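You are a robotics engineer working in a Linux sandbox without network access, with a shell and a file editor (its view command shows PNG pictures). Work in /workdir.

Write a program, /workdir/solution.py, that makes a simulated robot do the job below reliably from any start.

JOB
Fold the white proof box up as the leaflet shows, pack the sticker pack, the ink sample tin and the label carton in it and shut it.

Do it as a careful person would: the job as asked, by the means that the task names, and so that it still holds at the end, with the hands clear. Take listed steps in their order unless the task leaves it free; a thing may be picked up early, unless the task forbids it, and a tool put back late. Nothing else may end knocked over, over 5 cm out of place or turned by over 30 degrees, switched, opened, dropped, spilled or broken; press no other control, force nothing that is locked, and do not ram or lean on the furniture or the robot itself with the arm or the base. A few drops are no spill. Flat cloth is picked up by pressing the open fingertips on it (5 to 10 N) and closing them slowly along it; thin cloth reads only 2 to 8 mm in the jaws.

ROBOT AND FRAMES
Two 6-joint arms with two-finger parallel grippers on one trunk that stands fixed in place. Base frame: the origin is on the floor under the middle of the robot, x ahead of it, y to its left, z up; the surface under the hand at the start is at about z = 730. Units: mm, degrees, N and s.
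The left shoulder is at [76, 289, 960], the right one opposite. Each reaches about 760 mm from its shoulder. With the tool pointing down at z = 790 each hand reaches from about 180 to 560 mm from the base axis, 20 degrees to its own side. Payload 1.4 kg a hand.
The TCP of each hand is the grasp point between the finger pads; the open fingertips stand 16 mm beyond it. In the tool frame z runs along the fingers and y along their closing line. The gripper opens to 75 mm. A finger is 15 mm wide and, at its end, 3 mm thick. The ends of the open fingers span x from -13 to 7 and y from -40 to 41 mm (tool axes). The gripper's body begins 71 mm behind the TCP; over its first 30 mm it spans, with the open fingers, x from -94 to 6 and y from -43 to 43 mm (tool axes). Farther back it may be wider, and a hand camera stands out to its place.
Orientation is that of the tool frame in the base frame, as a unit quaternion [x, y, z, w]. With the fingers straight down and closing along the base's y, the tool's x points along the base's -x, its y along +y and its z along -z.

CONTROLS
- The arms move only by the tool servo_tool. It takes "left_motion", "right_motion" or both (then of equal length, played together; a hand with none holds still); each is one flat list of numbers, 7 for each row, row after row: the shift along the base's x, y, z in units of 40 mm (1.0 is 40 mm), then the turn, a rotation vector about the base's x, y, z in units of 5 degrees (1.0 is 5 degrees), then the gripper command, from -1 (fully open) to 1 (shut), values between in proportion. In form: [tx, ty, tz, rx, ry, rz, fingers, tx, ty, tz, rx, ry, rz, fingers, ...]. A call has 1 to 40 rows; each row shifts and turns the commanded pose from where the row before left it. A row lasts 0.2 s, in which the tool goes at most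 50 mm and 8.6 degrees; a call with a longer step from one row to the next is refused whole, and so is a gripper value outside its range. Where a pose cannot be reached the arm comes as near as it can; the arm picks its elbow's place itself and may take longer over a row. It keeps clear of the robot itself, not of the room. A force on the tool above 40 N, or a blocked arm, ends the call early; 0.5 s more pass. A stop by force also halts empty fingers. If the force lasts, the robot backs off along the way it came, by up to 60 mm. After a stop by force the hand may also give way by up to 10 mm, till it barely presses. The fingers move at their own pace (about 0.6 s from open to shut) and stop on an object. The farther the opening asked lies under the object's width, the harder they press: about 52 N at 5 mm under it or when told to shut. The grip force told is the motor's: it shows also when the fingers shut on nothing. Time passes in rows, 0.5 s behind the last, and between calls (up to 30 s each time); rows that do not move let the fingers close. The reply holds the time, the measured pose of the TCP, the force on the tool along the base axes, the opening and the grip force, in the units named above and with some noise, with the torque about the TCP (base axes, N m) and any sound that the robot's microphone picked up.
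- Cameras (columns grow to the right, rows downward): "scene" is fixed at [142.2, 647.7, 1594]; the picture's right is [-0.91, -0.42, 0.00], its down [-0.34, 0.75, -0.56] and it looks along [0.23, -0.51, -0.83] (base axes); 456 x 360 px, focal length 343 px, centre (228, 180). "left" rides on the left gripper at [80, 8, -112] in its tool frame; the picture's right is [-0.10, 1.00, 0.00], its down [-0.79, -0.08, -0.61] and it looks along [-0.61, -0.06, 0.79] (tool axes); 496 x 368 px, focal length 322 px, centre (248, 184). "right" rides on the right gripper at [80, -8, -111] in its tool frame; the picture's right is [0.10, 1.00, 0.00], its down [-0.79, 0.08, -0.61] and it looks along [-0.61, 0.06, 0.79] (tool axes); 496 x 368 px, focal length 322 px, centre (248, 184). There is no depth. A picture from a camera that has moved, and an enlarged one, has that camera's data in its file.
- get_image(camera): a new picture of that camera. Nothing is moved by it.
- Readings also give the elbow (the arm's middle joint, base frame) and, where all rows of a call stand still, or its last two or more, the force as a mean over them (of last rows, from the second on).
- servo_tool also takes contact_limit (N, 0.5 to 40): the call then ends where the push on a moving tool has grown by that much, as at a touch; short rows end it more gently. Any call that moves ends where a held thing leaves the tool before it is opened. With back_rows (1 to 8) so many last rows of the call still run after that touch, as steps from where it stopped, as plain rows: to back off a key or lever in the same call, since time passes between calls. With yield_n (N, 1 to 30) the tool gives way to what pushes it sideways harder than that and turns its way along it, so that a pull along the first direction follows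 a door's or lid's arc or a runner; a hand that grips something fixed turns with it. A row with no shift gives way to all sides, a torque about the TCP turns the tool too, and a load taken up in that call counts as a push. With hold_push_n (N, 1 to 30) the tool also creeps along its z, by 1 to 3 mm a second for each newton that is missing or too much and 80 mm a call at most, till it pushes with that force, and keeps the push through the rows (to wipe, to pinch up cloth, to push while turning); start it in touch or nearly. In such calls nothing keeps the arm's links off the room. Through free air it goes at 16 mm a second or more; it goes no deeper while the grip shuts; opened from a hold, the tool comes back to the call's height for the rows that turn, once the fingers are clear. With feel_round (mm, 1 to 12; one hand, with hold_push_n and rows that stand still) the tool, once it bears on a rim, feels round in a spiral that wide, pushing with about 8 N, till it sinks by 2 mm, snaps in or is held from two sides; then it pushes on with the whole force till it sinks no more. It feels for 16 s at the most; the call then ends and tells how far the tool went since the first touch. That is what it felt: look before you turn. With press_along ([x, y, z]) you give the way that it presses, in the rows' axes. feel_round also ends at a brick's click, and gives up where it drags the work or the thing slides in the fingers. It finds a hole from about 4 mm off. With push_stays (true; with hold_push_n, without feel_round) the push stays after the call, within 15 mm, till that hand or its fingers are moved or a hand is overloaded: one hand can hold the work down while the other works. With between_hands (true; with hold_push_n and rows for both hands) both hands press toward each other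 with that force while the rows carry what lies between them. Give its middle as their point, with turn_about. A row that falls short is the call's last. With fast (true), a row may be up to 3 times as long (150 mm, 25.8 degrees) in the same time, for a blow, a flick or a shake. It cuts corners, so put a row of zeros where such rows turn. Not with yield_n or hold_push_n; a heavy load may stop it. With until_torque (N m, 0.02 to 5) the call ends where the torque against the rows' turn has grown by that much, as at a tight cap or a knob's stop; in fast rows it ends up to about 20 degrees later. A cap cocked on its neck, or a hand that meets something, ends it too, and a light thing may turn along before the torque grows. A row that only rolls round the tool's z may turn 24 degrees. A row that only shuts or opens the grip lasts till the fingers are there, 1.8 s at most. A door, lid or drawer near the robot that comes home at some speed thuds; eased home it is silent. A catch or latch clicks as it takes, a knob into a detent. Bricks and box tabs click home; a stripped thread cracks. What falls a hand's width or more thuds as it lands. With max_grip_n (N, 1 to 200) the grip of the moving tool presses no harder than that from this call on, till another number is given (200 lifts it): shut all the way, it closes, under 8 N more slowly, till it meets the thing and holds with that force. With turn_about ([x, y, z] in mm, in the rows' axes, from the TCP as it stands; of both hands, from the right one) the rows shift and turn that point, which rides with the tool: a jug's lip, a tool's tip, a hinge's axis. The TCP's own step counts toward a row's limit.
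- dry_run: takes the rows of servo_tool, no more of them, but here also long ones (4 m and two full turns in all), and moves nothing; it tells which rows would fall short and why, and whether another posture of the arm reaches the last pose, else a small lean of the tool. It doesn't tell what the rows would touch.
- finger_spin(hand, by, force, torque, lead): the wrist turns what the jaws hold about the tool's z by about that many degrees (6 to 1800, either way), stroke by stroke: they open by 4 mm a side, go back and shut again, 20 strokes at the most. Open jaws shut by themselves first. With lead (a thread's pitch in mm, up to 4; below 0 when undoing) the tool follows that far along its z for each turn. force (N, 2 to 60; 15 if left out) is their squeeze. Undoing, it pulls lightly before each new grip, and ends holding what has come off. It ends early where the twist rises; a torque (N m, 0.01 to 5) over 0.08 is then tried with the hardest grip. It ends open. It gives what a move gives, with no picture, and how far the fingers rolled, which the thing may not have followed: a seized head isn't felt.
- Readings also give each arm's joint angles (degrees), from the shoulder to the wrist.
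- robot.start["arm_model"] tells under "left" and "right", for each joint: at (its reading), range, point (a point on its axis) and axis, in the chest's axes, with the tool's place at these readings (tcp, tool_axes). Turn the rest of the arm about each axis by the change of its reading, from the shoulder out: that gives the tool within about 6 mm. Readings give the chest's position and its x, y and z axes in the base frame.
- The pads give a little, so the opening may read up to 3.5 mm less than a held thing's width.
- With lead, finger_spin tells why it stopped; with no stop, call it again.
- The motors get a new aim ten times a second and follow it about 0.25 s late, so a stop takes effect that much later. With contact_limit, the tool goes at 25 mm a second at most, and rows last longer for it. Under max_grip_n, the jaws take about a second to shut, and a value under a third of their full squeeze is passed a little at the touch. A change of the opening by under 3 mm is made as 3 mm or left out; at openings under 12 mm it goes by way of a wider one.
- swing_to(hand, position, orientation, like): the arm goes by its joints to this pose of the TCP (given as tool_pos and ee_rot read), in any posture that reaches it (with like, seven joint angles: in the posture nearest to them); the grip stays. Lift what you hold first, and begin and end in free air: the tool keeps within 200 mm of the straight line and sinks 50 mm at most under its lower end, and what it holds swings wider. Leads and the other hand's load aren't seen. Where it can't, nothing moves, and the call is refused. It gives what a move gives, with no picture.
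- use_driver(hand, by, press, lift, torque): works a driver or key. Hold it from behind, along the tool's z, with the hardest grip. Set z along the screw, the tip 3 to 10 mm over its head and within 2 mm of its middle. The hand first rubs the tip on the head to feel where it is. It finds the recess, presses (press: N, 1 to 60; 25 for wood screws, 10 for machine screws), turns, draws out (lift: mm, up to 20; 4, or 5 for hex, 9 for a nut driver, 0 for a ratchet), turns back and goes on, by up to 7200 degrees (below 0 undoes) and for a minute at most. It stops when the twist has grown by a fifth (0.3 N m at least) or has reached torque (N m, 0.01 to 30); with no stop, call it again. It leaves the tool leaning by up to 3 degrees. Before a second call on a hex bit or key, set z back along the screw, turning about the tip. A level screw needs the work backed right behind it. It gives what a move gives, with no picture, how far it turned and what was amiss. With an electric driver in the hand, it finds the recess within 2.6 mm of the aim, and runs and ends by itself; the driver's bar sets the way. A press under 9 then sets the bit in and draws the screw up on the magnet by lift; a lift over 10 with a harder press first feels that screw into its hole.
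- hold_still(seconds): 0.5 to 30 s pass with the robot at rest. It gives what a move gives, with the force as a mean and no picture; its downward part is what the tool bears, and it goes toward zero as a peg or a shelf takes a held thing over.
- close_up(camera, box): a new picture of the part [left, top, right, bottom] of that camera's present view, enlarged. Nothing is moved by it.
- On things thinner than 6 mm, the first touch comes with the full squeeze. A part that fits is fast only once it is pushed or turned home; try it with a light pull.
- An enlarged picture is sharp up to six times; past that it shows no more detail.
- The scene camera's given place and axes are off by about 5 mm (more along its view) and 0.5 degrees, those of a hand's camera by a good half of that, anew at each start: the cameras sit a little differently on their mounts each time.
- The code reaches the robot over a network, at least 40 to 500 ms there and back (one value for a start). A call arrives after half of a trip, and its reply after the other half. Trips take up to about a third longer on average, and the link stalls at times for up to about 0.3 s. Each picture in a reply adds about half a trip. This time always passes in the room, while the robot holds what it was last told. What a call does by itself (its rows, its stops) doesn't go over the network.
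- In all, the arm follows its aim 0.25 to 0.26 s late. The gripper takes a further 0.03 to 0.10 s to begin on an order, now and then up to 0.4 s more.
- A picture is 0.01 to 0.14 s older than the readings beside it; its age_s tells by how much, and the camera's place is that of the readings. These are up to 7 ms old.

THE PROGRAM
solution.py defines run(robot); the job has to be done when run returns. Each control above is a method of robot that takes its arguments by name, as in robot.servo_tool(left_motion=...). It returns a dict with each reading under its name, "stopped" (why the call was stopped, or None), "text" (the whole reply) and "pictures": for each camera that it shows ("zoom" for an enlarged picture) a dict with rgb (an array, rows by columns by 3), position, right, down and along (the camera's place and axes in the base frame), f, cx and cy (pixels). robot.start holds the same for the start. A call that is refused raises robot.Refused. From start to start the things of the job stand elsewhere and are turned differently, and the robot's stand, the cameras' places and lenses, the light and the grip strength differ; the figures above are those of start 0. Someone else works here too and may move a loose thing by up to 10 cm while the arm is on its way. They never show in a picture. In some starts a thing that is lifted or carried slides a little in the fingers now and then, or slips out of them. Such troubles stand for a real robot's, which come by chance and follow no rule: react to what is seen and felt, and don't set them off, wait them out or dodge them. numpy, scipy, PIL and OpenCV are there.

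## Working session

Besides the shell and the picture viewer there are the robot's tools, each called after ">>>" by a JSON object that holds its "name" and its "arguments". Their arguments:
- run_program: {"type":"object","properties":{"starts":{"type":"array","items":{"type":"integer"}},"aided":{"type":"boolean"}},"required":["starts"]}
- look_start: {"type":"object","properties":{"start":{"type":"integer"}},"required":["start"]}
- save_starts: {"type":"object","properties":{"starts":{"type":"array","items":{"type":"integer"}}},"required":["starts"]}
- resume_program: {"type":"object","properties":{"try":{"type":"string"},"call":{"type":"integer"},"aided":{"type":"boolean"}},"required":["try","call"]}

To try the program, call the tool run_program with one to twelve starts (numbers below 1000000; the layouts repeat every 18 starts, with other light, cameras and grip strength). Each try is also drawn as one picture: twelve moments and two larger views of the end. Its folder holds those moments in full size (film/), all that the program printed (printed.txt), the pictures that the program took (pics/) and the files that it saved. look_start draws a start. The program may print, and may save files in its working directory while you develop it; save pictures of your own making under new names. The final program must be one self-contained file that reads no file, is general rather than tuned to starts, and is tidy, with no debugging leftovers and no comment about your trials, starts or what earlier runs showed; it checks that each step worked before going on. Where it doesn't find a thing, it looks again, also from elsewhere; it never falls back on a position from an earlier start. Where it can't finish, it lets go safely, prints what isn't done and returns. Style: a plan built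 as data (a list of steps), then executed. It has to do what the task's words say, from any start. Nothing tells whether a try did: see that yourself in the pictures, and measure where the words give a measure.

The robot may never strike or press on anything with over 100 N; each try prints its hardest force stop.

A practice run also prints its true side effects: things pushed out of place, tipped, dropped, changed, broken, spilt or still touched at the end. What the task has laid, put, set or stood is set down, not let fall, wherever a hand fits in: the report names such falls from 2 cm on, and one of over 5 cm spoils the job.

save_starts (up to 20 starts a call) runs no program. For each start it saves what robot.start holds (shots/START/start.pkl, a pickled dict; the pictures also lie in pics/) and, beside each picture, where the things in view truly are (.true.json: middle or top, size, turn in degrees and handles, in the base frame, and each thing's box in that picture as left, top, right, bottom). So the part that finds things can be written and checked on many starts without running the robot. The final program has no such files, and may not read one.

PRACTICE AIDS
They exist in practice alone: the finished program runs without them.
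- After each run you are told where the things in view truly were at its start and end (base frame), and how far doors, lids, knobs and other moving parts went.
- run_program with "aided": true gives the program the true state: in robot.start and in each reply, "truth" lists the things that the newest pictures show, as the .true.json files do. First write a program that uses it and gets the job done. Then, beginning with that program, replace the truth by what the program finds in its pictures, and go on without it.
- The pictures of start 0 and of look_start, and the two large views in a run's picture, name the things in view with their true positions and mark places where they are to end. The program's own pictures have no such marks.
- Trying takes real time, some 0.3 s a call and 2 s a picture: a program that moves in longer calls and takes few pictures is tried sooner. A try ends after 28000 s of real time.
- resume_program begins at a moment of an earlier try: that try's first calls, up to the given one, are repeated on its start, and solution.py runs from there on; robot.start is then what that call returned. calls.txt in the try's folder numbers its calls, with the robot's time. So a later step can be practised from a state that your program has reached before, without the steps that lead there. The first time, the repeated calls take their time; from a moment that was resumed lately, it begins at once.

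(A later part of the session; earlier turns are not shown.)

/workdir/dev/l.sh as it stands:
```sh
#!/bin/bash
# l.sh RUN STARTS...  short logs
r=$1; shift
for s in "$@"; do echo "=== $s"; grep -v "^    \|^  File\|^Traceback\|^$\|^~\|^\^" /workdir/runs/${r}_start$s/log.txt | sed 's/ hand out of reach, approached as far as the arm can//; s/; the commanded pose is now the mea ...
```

```bash
cd /workdir; for s in 18 21 22 26; do N=400 W=165 dev/l.sh 102 $s | grep -v "^ ratchet\|^ roll\[\|^ lay\|^ roll_ear\|^ carry\|^ route\|^ slide\|held thing" | head -48 ; done
```

```text
=== 18
blank [351.9 164.1 32. ] [343.9 165.9 32. ] edge 208.0 pics 28
 p28 [349.9 164.6 32.2] e[0. 0. 0.] s0.97
== 118 t208 0 find the blank and map the table
== 188 t384 1 stand the right side up
== 280 t618 2 stand the left side up
== 396 t958 3 turn the four ears in
 lift_front[0,-1] p61 [431.2 223.3 -18.7] e[ 1.1 -0.6 -0.2] s0.81 RS=84(85) FW=44(43) WT=6(1) IW=17(23) LFE=85(84)
 T 515 w9.0 c0 p63 [ 2.9 3.6 -0.1] LS=88 FW=90 WT=56 IW=122 LFE=90 RFE=90
 roll_front[20,1] p64 [418.8 221.8 -16.2] e[-1.2 -0.9 -0.3] s0.84 RS=87(88)
 T 541 w10.7 c0 p65 [ 1.2 -0.1 0.3] LS=88 FW=90 WT=70 IW=104 LFE=90
 T 561 w10.8 c0 p66 [ 0.2 -1.9 1.2] LS=88 FW=90 WT=70 IW=104 LFE=90
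 T 581 w10.5 c0 p67 [ 0.2 -0.1 0.3] LS=88 FW=90 WT=70 IW=104 LFE=90
 T 604 w10.7 c0 p68 [ 0.2 -1.1 0.3] LS=88 FW=90 WT=70 IW=104 LFE=90
 T 628 w13.3 c0 p69 [ 0.2 -0.1 1.3] LS=88 FW=90 WT=70 IW=106 LFE=90
 press_top[68,270,0,30] p71 [419.2 217.3 -15.3] e[ 0.4 -1.3 -0.3] s0.78 FW=59(53) WT=20(42) IW=99(75) LFE=90(85)
 T 669 w2.5 c0 p72 [-0.3 1.6 0.3] LS=81 FW=18 WT=53 IW=98 LFE=90 RFE=88
 roll_front[30,1] p73 [417. 217.7 -15.2] e[-0.8 -0.1 -0.5] s0.71 LS=89(81) FW=91(18) WT=58(53) IW=122(98)
 T 685 w2.5 c0 p74 [-0. 0. 0.4] LS=81 FW=16 WT=53 IW=98 LFE=89 RFE=88
 T 708 w11.4 c0 p75 [-1. -1. 1.4] LS=81 FW=15 WT=42 IW=75 LFE=85 RFE=88
 T 729 w12.5 c0 p76 [-1. -0.9 0.8] LS=81 FW=0 WT=42 IW=75 LFE=85 RFE=82
 T 752 w12.3 c0 p77 [-2. -1. 1.4] LS=80 FW=0 WT=42 IW=75 LFE=85 RFE=81
 T 775 w11.6 c0 p78 [-2. -2. 1.4] LS=80 FW=9 WT=42 IW=75 LFE=86 RFE=86
 press_top[68,270,0,30] p80 [406. 208.7 -11.7] e[-0.7 -0.7 -0.1] s0.71 LS=83(80) FW=32(13) WT=20(35) IW=64(65) RFE=86(84)
 T 825 w2.9 c0 p81 [0.7 0.7 0.1] LS=77 FW=13 WT=42 IW=75 LFE=89 RFE=84
 roll_front[30,1] p82 [402.3 211.1 -9.9] e[-1.7 0.5 -1. ] s0.71 LS=89(77) RS=87(88) FW=92(13) WT=59(42) IW=123(75) RFE=90(84)
 T 853 w11.4 c0 p83 [-1.3 -1.5 2. ] LS=76 FW=1 WT=42 IW=75 LFE=84 RFE=84
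 T 876 w12.5 c0 p84 [-5.3 -0.5 4. ] LS=76 FW=1 WT=42 IW=75 LFE=84 RFE=84
 T 901 w12.5 c0 p85 [-7.3 0.5 5. ] LS=75 FW=13 WT=42 IW=75 LFE=83 RFE=88
 T 914 w2.3 c0 p86 [-9.3 2.5 6. ] LS=76 FW=4 WT=46 IW=90 LFE=83 RFE=86
 T 925 w2.5 c0 p87 [-10.3 2.5 6. ] LS=76 FW=6 WT=45 IW=87 LFE=83 RFE=84
 !! 932 let_go<lock_front right: row 4 (row 4: the arm would meet the robot's body; short by 23.0 mm and 0.0 degrees)
 !! 934 settle<let_go right: row 1 (row 1: the arm would meet the robot's body; short by 23.0 mm and 0.0 degrees)
 !! 935 settle<let_go right: row 1 (row 1: the arm would meet the robot's body; short by 20.0 mm and 1.0 degrees)
 press_top[68,270,-10,10] p91 [378. 199.1 -3.2] e[-1. -0.6 -0.4] s0.65 LS=79(76) FW=17(13) WT=20(34) IW=77(64) LFE=93(81) RFE=86(84)
 !! 958 hold<lock_front stopped in row 4 (left hand): the force on the tool passed its limit at 40 N
 lift_front[0,-1] p93 [380.8 229.7 -4.8] e[-1.1 -1.7 -0.2] s0.64 FW=44(17) WT=6(42) IW=84(75) LFE=94(81)
 T 1029 w2.5 c0 p94 [1.1 1.7 0.2] LS=75 FW=13 WT=42 IW=75 LFE=89 RFE=84
 roll_front[20,1] p95 [382.4 231.7 -4.9] e[ 0.3 -0.4 -0.6] s0.69 LS=92(75) FW=90(13) WT=58(42) IW=123(75) RFE=90(84)
 T 1040 w2.5 c0 p96 [-0.4 -0. 1. ] LS=75 FW=13 WT=42 IW=75 LFE=89 RFE=82
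 T 1060 w12.3 c0 p97 [-1. -0.3 1.2] LS=75 FW=0 WT=42 IW=75 LFE=84 RFE=77
 T 1083 w12.3 c0 p98 [-1.7 -0.6 1.2] LS=75 FW=0 WT=42 IW=75 LFE=84 RFE=76
 T 1108 w12.3 c0 p99 [-2.4 -1.3 1.5] LS=75 FW=0 WT=42 IW=75 LFE=84 RFE=74
 T 1130 w12.3 c0 p100 [-3. -1.6 1.7] LS=75 FW=0 WT=42 IW=75 LFE=84 RFE=74
PRINT Once more, since the box is not to be made out
== 1153 t2338 trouble
 press_top[68,270,-10,30] p107 [373.1 216.4 -1.2] e[-0.9 -0.3 -0.4] s0.63 LS=88(75) FW=21(13) WT=19(35) IW=76(65) RFE=89(74)
 lift_front[0,-1] p110 [376.1 196.2 -0.3] e[ 1.2 -2.2 0.1] s0.71 RS=88(82) FW=60(51) WT=6(35) IW=86(65)
=== 21
blank [511.7 133.8 -33.5] [504.2 131.8 -33.7] edge 358.0 pics 28
 p28 [511.2 133.4 -33.7] e[0. 0. 0.] s0.98
== 119 t194 0 find the blank and map the table
== 206 t396 1 stand the right side up
== 302 t605 2 stand the left side up
 !! 334 hold<turn_ears stopped in row 8 (right hand): the arm was blocked (hand on something outside)
== 440 t978 3 turn the four ears in
 lift_front[15,-1] p66 [436.5 201.7 13.5] e[0.3 0.2 0. ] s0.78 FW=49(46) IW=12(18)
 T 551 w8.6 c0 p67 [-0.3 0.1 -0. ] LS=88 FW=90 WT=59 IW=121 LFE=90 RFE=90
 roll_front[20,-1] p68 [435.2 200.7 13.3] e[-0.8 -0.4 -0.2] s0.76
 !! 570 press_top<lock_front heard: click, click
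 T 573 w14.9 c2 p69 [ 0.9 -1. 0.7] LS=89 FW=90 WT=82 IW=97 LFE=90 RFE=90
 press_top[78,270,-20,30] p71 [437. 199.9 13.7] e[1.9 0.1 0.2] s0.81 WT=88(82) IW=89(97)
== 588 t1265 4 roll the front wall over the ears and lock it
== 701 t1548 5 fold the left wing of the lid
== 823 t1841 6 fold the right wing of the lid
== 902 t2009 7 fold the flap of the lid
 lift_lid[-1,-15] p107 [466.4 39.8 8.5] e[4.4 1.1 0.6] s0.77 IW=86(98) BW=1(-0) LID=16 FL=59(62)
 swing_lid[40] p109 [465.3 39. 8.6] e[3.2 0.3 0.6] s0.78 IW=85(98) BW=-2(-0) LID=25
 swing_lid[40] p111 [465.6 39. 8.5] e[3.6 0.3 0.5] s0.76 IW=85(98) BW=-2(-0) LID=27
 swing_lid[40] p113 [465.4 39.1 8.4] e[4.4 1.5 0.4] s0.77 IW=85(98) BW=-1(-0) LID=29
 swing_lid[40] p115 [465. 38.8 8.4] e[3.9 1.1 0.4] s0.77 IW=85(98) BW=-2(-0) LID=31
PRINT Once more, since the lid does not stay up
== 1014 t2292 trouble
 swing_lid[40] p117 [464.8 38.4 8.4] e[3.8 0.8 0.4] s0.76 IW=85(98)
 swing_lid[35] p120 [461.9 4.6 7.5] e[3.9 0.9 0.5] s0.77 IW=85(98) BW=-2(-0) LID=30
 swing_lid[35] p122 [461.2 4.1 7.5] e[3.2 0.4 0.6] s0.74 IW=85(98) BW=-3(-0) LID=32
 swing_lid[35] p124 [460.9 4.8 7.5] e[3.8 1.1 0.5] s0.75 IW=86(98) BW=-2(-0) LID=32
 swing_lid[35] p126 [461.4 5.1 7.4] e[4.4 1.4 0.5] s0.77 IW=86(98) BW=-1(-0) LID=31
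 swing_lid[35] p128 [461.4 5.2 7.5] e[4.3 1.5 0.5] s0.76 IW=86(98) BW=-2(-0) LID=30
PRINT Once more, since the lid does not stay up
== 1130 t2590 trouble
 swing_lid[35] p130 [461.2 5.1 7.5] e[4.2 1.5 0.5] s0.75 IW=85(98)
 swing_lid[45] p133 [423.4 5.1 0.4] e[4.4 1.4 0.4] s0.74 IW=86(98) BW=-2(-0) LID=33
 swing_lid[45] p135 [423.6 5.8 0.3] e[4.6 2.1 0.4] s0.73 IW=86(98) BW=-1(-0) LID=31
 swing_lid[45] p137 [423.8 5.8 0.4] e[4.7 1.1 0.4] s0.72 IW=86(98) BW=-2(-0) LID=31
 swing_lid[45] p139 [423.6 6.7 0.4] e[4.6 2. 0.5] s0.73 IW=86(98) BW=-1(-0) LID=32
 swing_lid[45] p141 [424. 6.4 0.4] e[4.9 1.7 0.4] s0.72 IW=86(98) BW=-2(-0) LID=32
PRINT Once more, since the lid does not stay up
== 1247 t2887 trouble
 swing_lid[45] p143 [423.8 6.4 0.4] e[4.7 1.7 0.4] s0.71 IW=86(98)
 swing_lid[40] p146 [419.8 41.5 0.1] e[4.7 1.8 0.1] s0.75 IW=86(98) BW=-2(-0) LID=31
 swing_lid[40] p148 [419.6 41.2 -0.1] e[4.5 1.6 0.9] s0.75 IW=86(98) BW=-1(-0) LID=31
 swing_lid[40] p150 [420. 41.5 0. ] e[5. 1.8 0.1] s0.76 IW=86(98) BW=-0(-0) LID=30
 swing_lid[40] p152 [419. 41.8 0.2] e[4. 1.2 0.2] s0.74 IW=86(98) BW=-2(-0) LID=31
 swing_lid[40] p154 [420. 41.9 0.1] e[4.9 1.2 0.2] s0.74 IW=86(98) BW=-1(-0) LID=31
prog.Trouble: the lid does not stay up
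=== 22
blank [447.5 151.1 -9.6] [451. 147. -9.9] edge 296.5 pics 28
 p28 [447.3 151.3 -9.3] e[0. 0. 0.] s0.98
== 119 t179 0 find the blank and map the table
== 219 t401 1 stand the right side up
 !! 254 ratchet<fold_up stopped in row 9 (left hand): the force on the tool passed its limit at 40 N
 !! 298 lay<fold_up stopped in row 25 (left hand): the force on the tool passed its limit at 45 N
 why fold_up<attempt [0. 1.] ik,room,trunk,other [ 0.2 46.5 12. 164.6] [2 2 2 3]
PRINT Once more, since the left hand does not reach
== 310 t592 trouble
== 344 t667 2 stand the left side up
== 469 t980 3 turn the four ears in
 lift_front[0,-1] p68 [417.2 179.2 -15.6] e[ 1.2 -1. 0.3] s0.64 LS=86(71) FW=52(55) WT=6(1) LFE=80(85)
 why lock_front<attempt no options
PRINT Once more, since the left hand does not reach
== 528 t1084 trouble
 lift_front[0,-1] p70 [416.9 179.3 -15.8] e[ 0.9 -0.9 0.1] s0.71 LS=87(71) LFE=79(85)
 why lock_front<attempt no options
PRINT Once more, since the left hand does not reach
== 552 t1144 trouble
 why lock_front<attempt no options
PRINT Once more, since the left hand does not reach
== 577 t1215 trouble
 !! 640 settle<follow_front stopped in row 1 (right hand): the arm was blocked (hand on something outside)
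 T 652 w0.0 c0 p80 [-1.6 1.9 -0.4] LS=81 FW=90 WT=18 IW=44 LFE=92 RFE=92
 roll_front[20,-1] p82 [385.6 221.9 6.6] e[ 3.2 -2.3 0.2] s0.61 LS=92(81) RS=83(81) FW=90(85) WT=57(19) IW=121(45)
 !! 677 press_top<lock_front left: row 2 (row 2: the arm would meet the other arm; short by 13.0 mm and 2.0 degrees)
 !! 679 press_top<lock_front left: row 8 (row 8: the arm would meet the other arm; short by 10.0 mm and 2.0 degrees)
 T 687 w12.0 c0 p83 [-6.3 12.4 1. ] LS=81 FW=71 WT=28 IW=57 LFE=85 RFE=86
 T 703 w0.0 c0 p84 [-33.3 97.4 -3. ] LS=81 FW=39 WT=14 IW=42 LFE=85 RFE=84
 T 716 w0.0 c0 p85 [-34.3 97.4 -3. ] LS=81 FW=40 WT=14 IW=41 LFE=85 RFE=84
 T 731 w0.0 c0 p86 [-34.3 97.4 -3. ] LS=81 FW=40 WT=14 IW=41 LFE=85 RFE=84
 T 744 w0.0 c0 p87 [-34.3 97.4 -3. ] LS=81 FW=40 WT=14 IW=41 LFE=85 RFE=84
 press_top[78,270,-20,20] p91 [352.1 315.8 3.7] e[ 0.9 -3.4 0. ] s0.72 LS=83(81) FW=40(40) WT=20(14) IW=34(41) LFE=92(85) RFE=91(84)
 T 828 w8.3 c0 p93 [1.6 5.4 0.5] LS=88 FW=91 WT=57 IW=122 LFE=90 RFE=90
 roll_front[30,-1] p94 [383.6 264.9 14.7] e[ 1.4 -4.4 -0. ] s0.81
 !! 850 press_top<lock_front heard: click, click
 T 853 w14.8 c2 p95 [-2.5 3.4 0.9] LS=89 FW=90 WT=91 IW=89 LFE=90 RFE=90
 press_top[78,270,-20,10] p97 [380.6 266.4 15.3] e[-0.5 -1.9 -0.3] s0.80
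== 867 t1687 4 roll the front wall over the ears and lock it
== 967 t1933 5 fold the left wing of the lid
 !! 1004 ratchet<fold_up stopped in row 15 (left hand): the arm was blocked (hand on something outside)
 !! 1061 lay<fold_up stopped in row 30 (left hand): the arm was blocked (hand on something outside)
== 1090 t2194 6 fold the right wing of the lid
== 1141 t2293 7 fold the flap of the lid
 lift_lid[-1,0] p130 [383.8 96.5 -0.4] e[ 1.5 -0.8 -0.1] s0.87 BW=5 LID=12(11) FL=53(59)
 swing_lid[40] p132 [382.8 95.6 -0.6] e[ 1.6 -0.7 -0.3] s0.89 BW=4(6) LID=26(25)
 swing_lid[40] p134 [382.9 95.4 -0.5] e[ 1.7 -0.9 -0.1] s0.89 BW=3(6) LID=29(26)
=== 26
blank [419.9 292.3 5.2] [425.2 293.1 5. ] edge 148.0 pics 26
 p26 [418.8 292.8 5.2] e[0. 0. 0.] s0.96
== 111 t206 0 find the blank and map the table
 !! 168 ratchet<fold_up stopped in row 15 (left hand): the arm was blocked (hand on something outside)
 !! 189 ratchet<fold_up stopped in row 15 (left hand): the arm was blocked (hand on something outside)
== 216 t448 1 stand the right side up
== 310 t690 2 stand the left side up
 !! 409 hold<turn_ears stopped in row 8 (right hand): the arm was blocked (hand on something outside)
== 430 t1022 3 turn the four ears in
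 lift_front[0,-1] p63 [391.6 261.8 -11.2] e[ 1. -0.9 0.6] s0.77 FW=44(42) WT=6(1) IW=15(23) LFE=85(85)
 T 541 w8.6 c0 p65 [-1.5 4.1 0.2] LS=88 FW=90 WT=57 IW=122 LFE=90 RFE=90
 roll_front[20,-1] p66 [378.2 244.2 7.9] e[ 2.7 -2.5 0.7] s0.78
 !! 569 press_top<lock_front heard: click, click
 T 571 w11.8 c2 p67 [-2.7 2.5 -0.7] LS=89 FW=90 WT=91 IW=90 LFE=90 RFE=90
 press_top[68,270,-20,20] p69 [376.2 245.7 7.8] e[0.6 0. 0.6] s0.82
== 585 t1328 4 roll the front wall over the ears and lock it
== 676 t1553 5 fold the left wing of the lid
 !! 700 ratchet<fold_up stopped in row 15 (left hand): the arm was blocked (hand on something outside)
== 747 t1719 6 fold the right wing of the lid
== 797 t1835 7 fold the flap of the lid
 lift_lid[-1,0] p95 [381.8 120.3 -0.5] e[5.3 2.6 0.3] s0.91 BW=5 LID=11(10) FL=59(64)
 swing_lid[40] p97 [382.4 121.6 0. ] e[ 5.9 2.9 -0.2] s0.90 BW=5
 swing_lid[40] p99 [383.2 122. 0.2] e[5.6 3.3 0. ] s0.90 BW=5 LID=25(24)
 swing_lid[40] p101 [383.5 122.2 0.4] e[5.9 2.5 0.2] s0.88 BW=5 LID=25(25)
 swing_lid[40] p103 [383.1 123.8 0.7] e[5.6 3.1 0.5] s0.89 BW=4 LID=26(25)
PRINT Once more, since the lid does not stay up
== 905 t2127 trouble
 swing_lid[40] p105 [383.8 123.4 0.6] e[6.2 2.7 0.4] s0.88
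 swing_lid[35] p108 [423.7 99.3 0.8] e[5.1 2.6 0.6] s0.86 BW=3(5) LID=28(26)
 swing_lid[35] p110 [424.2 101.2 0.8] e[ 5.6 4.5 -0.4] s0.84 BW=6(5) LID=25(26)
 swing_lid[35] p112 [425.1 101.9 1.2] e[ 6.5 4.2 -0. ] s0.83 BW=6(5) LID=25(26)
 swing_lid[35] p114 [424.3 102.7 1.3] e[5.8 5.1 0.1] s0.81 BW=6(5) LID=25(26)
 swing_lid[35] p116 [424.5 102.8 1.5] e[6. 4.2 0.2] s0.81 BW=6(5) LID=25(26)
PRINT Once more, since the lid does not stay up
== 1029 t2451 trouble
 swing_lid[35] p118 [424. 102.5 1.4] e[5.5 3.8 0.2] s0.82
 swing_lid[45] p121 [344. 103. 0.5] e[5.4 3.3 0.3] s0.81 BW=7 LID=24(26) FL=112(60)
 swing_lid[45] p123 [344.4 103.8 0.4] e[5.9 4.1 0.2] s0.88 BW=6 LID=24(26) FL=57(59)
 swing_lid[45] p125 [344.5 104.6 0.4] e[6. 3.9 0.2] s0.86 BW=5 LID=24(25)
 swing_lid[45] p127 [344.5 106.7 0.6] e[6. 4. 0.4] s0.86 BW=6 LID=26(26)
 swing_lid[45] p129 [345.1 107.2 0.8] e[ 5.6 3.5 -0.4] s0.85 BW=5 LID=26(26)
PRINT Once more, since the lid does not stay up
== 1154 t2780 trouble
 swing_lid[45] p131 [344.8 106.6 0.7] e[ 5.3 2.9 -0.6] s0.86
 swing_lid[35] p134 [349.7 141.6 -6.8] e[ 6.2 2.9 -0. ] s0.88 BW=4 LID=28(27)
 why raise_lid<attempt [35.] ik,room,trunk,other [ 5.8 96. 13.6 14.7] [0 0 0 6]
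 *args)
```

```bash
cd /workdir; ls; ls src dev; wc -l src/*; nproc; free -g
```

```text
build.py
dev
pics
runs
shots
solution.py
src
start0
dev:
8_lid_090.txt
8_lid_with_stand.txt
__pycache__
an.py
base.py
built
cal.pkl
cal2.pkl
calfit.py
calrun.py
collfit.py
collfit2.py
collfit3.py
collfit4.py
collfit5.py
core.py
devjob.py
ed.py
f.sh
harness.py
kin.py
l.sh
lib.py
maps.py
mock.py
off.py
offline.py
old
ops.py
pics.py
rat.py
rig.py
show.py
states
t.sh
tail.sh
v.sh
vis.py
x_all.py
x_coll.py
x_flex.py
x_front.py
x_lid.py
x_rat.py
x_shut.py
x_sides.py
x_survey.py

src:
0_head.py
1_geometry.py
2_arms.py
3_box.py
4a_vision.py
4b_survey.py
5_hands.py
6_eyes.py
7_folding.py
8_lid.py
8b_packing.py
9_job.py
    14 src/0_head.py
    80 src/1_geometry.py
   174 src/2_arms.py
    95 src/3_box.py
   266 src/4a_vision.py
   107 src/4b_survey.py
   277 src/5_hands.py
   139 src/6_eyes.py
   252 src/7_folding.py
   162 src/8_lid.py
    87 src/8b_packing.py
   253 src/9_job.py
  1906 total
2
               total        used        free      shared  buff/cache   available
Mem:               3           0           3           0           0           3
Swap:              0           0           0
```

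```bash
cd /workdir; cat src/0_head.py src/1_geometry.py src/3_box.py
```

```text
"""Folds the white proof box as its leaflet shows, packs the three things in it and shuts it."""
import re
from collections import namedtuple
from contextlib import suppress
from functools import lru_cache, partial, wraps
from itertools import chain, product

import cv2
import numpy as np
from scipy.ndimage import uniform_filter1d
from scipy.optimize import least_squares
from scipy.spatial import cKDTree
from scipy.spatial.distance import cdist
from scipy.spatial.transform import Rotation as Rot
# ---------------------------------------------------------------- geometry

X, Y, Z = np.eye(3)
TABLE = 730.0


class Trouble(Exception):
    """A step cannot be done as planned."""


class OutOfReach(Trouble):
    """No posture of the arm serves."""


def vec(*a):
    return np.array(a, float)


def unit(v):
    return v / np.linalg.norm(v)


def turn(axis, deg):
    t = np.radians(deg)
    x, y, z = axis
    k = np.array([[0, -z, y], [z, 0, -x], [-y, x, 0]])
    return np.eye(3) + np.sin(t) * k + (1 - np.cos(t)) * k @ k


def rotvec(R):
    return np.degrees(Rot.from_matrix(R).as_rotvec())


def from_rotvec(v):
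    n = np.linalg.norm(v)
    return turn(v / n, n) if n > 1e-9 else np.eye(3)


def cis(deg):
    return np.exp(1j * np.radians(deg))


def cos(deg):
    return np.cos(np.radians(deg))


def sin(deg):
    return np.sin(np.radians(deg))


def wrap(deg):
    return (deg + 180) % 360 - 180


class Frame:
    """A place and axes; maps local points to the frame's parent."""

    def __init__(self, p=(0, 0, 0), R=np.eye(3)):
        self.p, self.R = np.array(p, float), R

    def __call__(self, pts):
        return np.asarray(pts, float) @ self.R.T + self.p

    def __mul__(self, other):
        return Frame(self(other.p), self.R @ other.R)

    def inv(self):
        return Frame(-self.R.T @ self.p, self.R.T)

    def shifted(self, by):
        return Frame(self.p + by, self.R)


def planar(x, y, yaw, z=TABLE):
    return Frame((x, y, z), turn(Z, yaw))


def about(point, axis, deg):
    R = turn(axis, deg)
    return Frame(point - R @ point, R)
# ---------------------------------------------------------------- the box

MID = 1.5
HINGES = {  # panel: parent, point of the crease in the flat blank, way out from it, length
    'left side': (None, (-91.5, 0), (-1, 0), 48.6),
    'right side': (None, (91.5, 0), (1, 0), 48.6),
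    'left front ear': ('left side', (-116, -83.2), (0, -1), 58.5),
    'right front ear': ('right side', (116, -83.2), (0, -1), 58.5),
    'left back ear': ('left side', (-116, 83.2), (0, 1), 56.8),
    'right back ear': ('right side', (116, 83.2), (0, 1), 56.8),
    'front wall': (None, (0, -86.6), (0, -1), 50.1),
    'wall top': ('front wall', (0, -136.7), (0, -1), 6.7),
    'inner wall': ('wall top', (0, -143.4), (0, -1), 46),
    'back wall': (None, (0, 86.5), (0, 1), 49.9),
    'lid': ('back wall', (0, 136.4), (0, 1), 163.1),
    'lid flap': ('lid', (0, 299.5), (0, 1), 40.7),
    'left lid wing': ('lid', (-86.8, 232), (-1, 0), 41.2),
    'right lid wing': ('lid', (86.8, 232), (1, 0), 41.2),
}
HALVES = {  # the right half of each panel's outline in the flat blank, or the whole of a right panel
    None: [(91.5, -86.6), (91.5, 86.5)],
    'side': [(91.5, -83.3), (140.1, -83.3), (140.1, 83.3), (91.5, 83.3)],
    'front ear': [(93.4, -83.2), (93.4, -141.7), (127.8, -141.7), (138.6, -121), (138.6, -83.2)],
    'back ear': [(138.6, 83.2), (138.6, 120), (128.3, 140), (93.4, 140), (93.4, 83.2)],
    'front wall': [(91.4, -136.7), (91.4, -86.6)],
    'wall top': [(87.6, -143.4), (88, -136.7)],
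    'inner wall': [(32.3, -189.4), (34, -192.6), (65, -192.6), (66.7, -189.4), (85, -189.4), (87.6, -143.4)],
    'back wall': [(91, 86.5), (91, 136.4)],
    'lid': [(86.8, 136.4), (86.8, 299.5)],
    'lid flap': [(82, 299.5), (69.3, 340.2)],
    'lid wing': [(86.8, 142), (95, 144.7), (103, 150.4), (113, 162), (121, 173.5), (128, 188), (128, 275.7), (86.8, 291.3)],
}


def outline(name):
    """A panel's corners, counter-clockwise."""
    if name in HALVES:
        half = np.array(HALVES[name])
        return np.r_[half, half[::-1] * (-1, 1)]
    side, kind = name.split(' ', 1)
    return np.array(HALVES[kind]) if side == 'right' else np.array(HALVES[kind])[::-1] * (-1, 1)


def along_edges(corners, step):
    return np.concatenate([np.linspace(a, b, 1 + int(np.linalg.norm(b - a) / step), endpoint=False)
                           for a, b in zip(corners, np.roll(corners, -1, 0))])


def lineage(name):
    """The creases that carry a panel."""
    return [] if name is None else [name, *lineage(HINGES[name][0])]


PANELS = [None, *HINGES]
CARRIES = np.array([[hinge in lineage(name) for hinge in HINGES] for name in PANELS])
RIMS = {name: np.insert(along_edges(outline(name), 12), 2, MID, axis=1) for name in HINGES}
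RIMS['lid'] = np.r_[RIMS['lid'], list(product(range(-60, 61, 30), range(165, 280, 28), [MID]))]


class Box:
    """Where the blank lies and how far each crease is folded."""

    def __init__(self, pose, angle=None):
        self.pose, self.angle = vec(*pose), angle or dict.fromkeys(HINGES, 0.0)
        self.panels = {None: planar(*pose)}

    def frame(self):
        return self.panels[None]

    def panel(self, name):
        """Maps the flat blank's points of a panel to where they are."""
        if name not in self.panels:
            parent, at, out, _ = HINGES[name]
            self.panels[name] = self.panel(parent) * about(vec(*at, MID), (out[1], -out[0], 0), self.angle[name])
        return self.panels[name]

    def crease(self, name):
        """On the parent's underside: x out over the crease, y along it, z to the inner face."""
        parent, at, out, _ = HINGES[name]
        out = vec(*out, 0)
        return self.panel(parent) * Frame((*at, 0), np.array([out, (-out[1], out[0], 0), Z]).T)

    def moved(self, pose):
        return Box(pose, self.angle)

    def bent(self, angles):
        return Box(self.pose, {**self.angle, **angles})

    def rims(self, but=()):
        return np.concatenate([self.panel(name)(RIMS[name]) for name in HINGES if name not in but])

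    def raised(self, but=()):
        """Points on the panels that stand up."""
        points = self.rims(but)
        return points[points[:, 2] > TABLE + 8]
```

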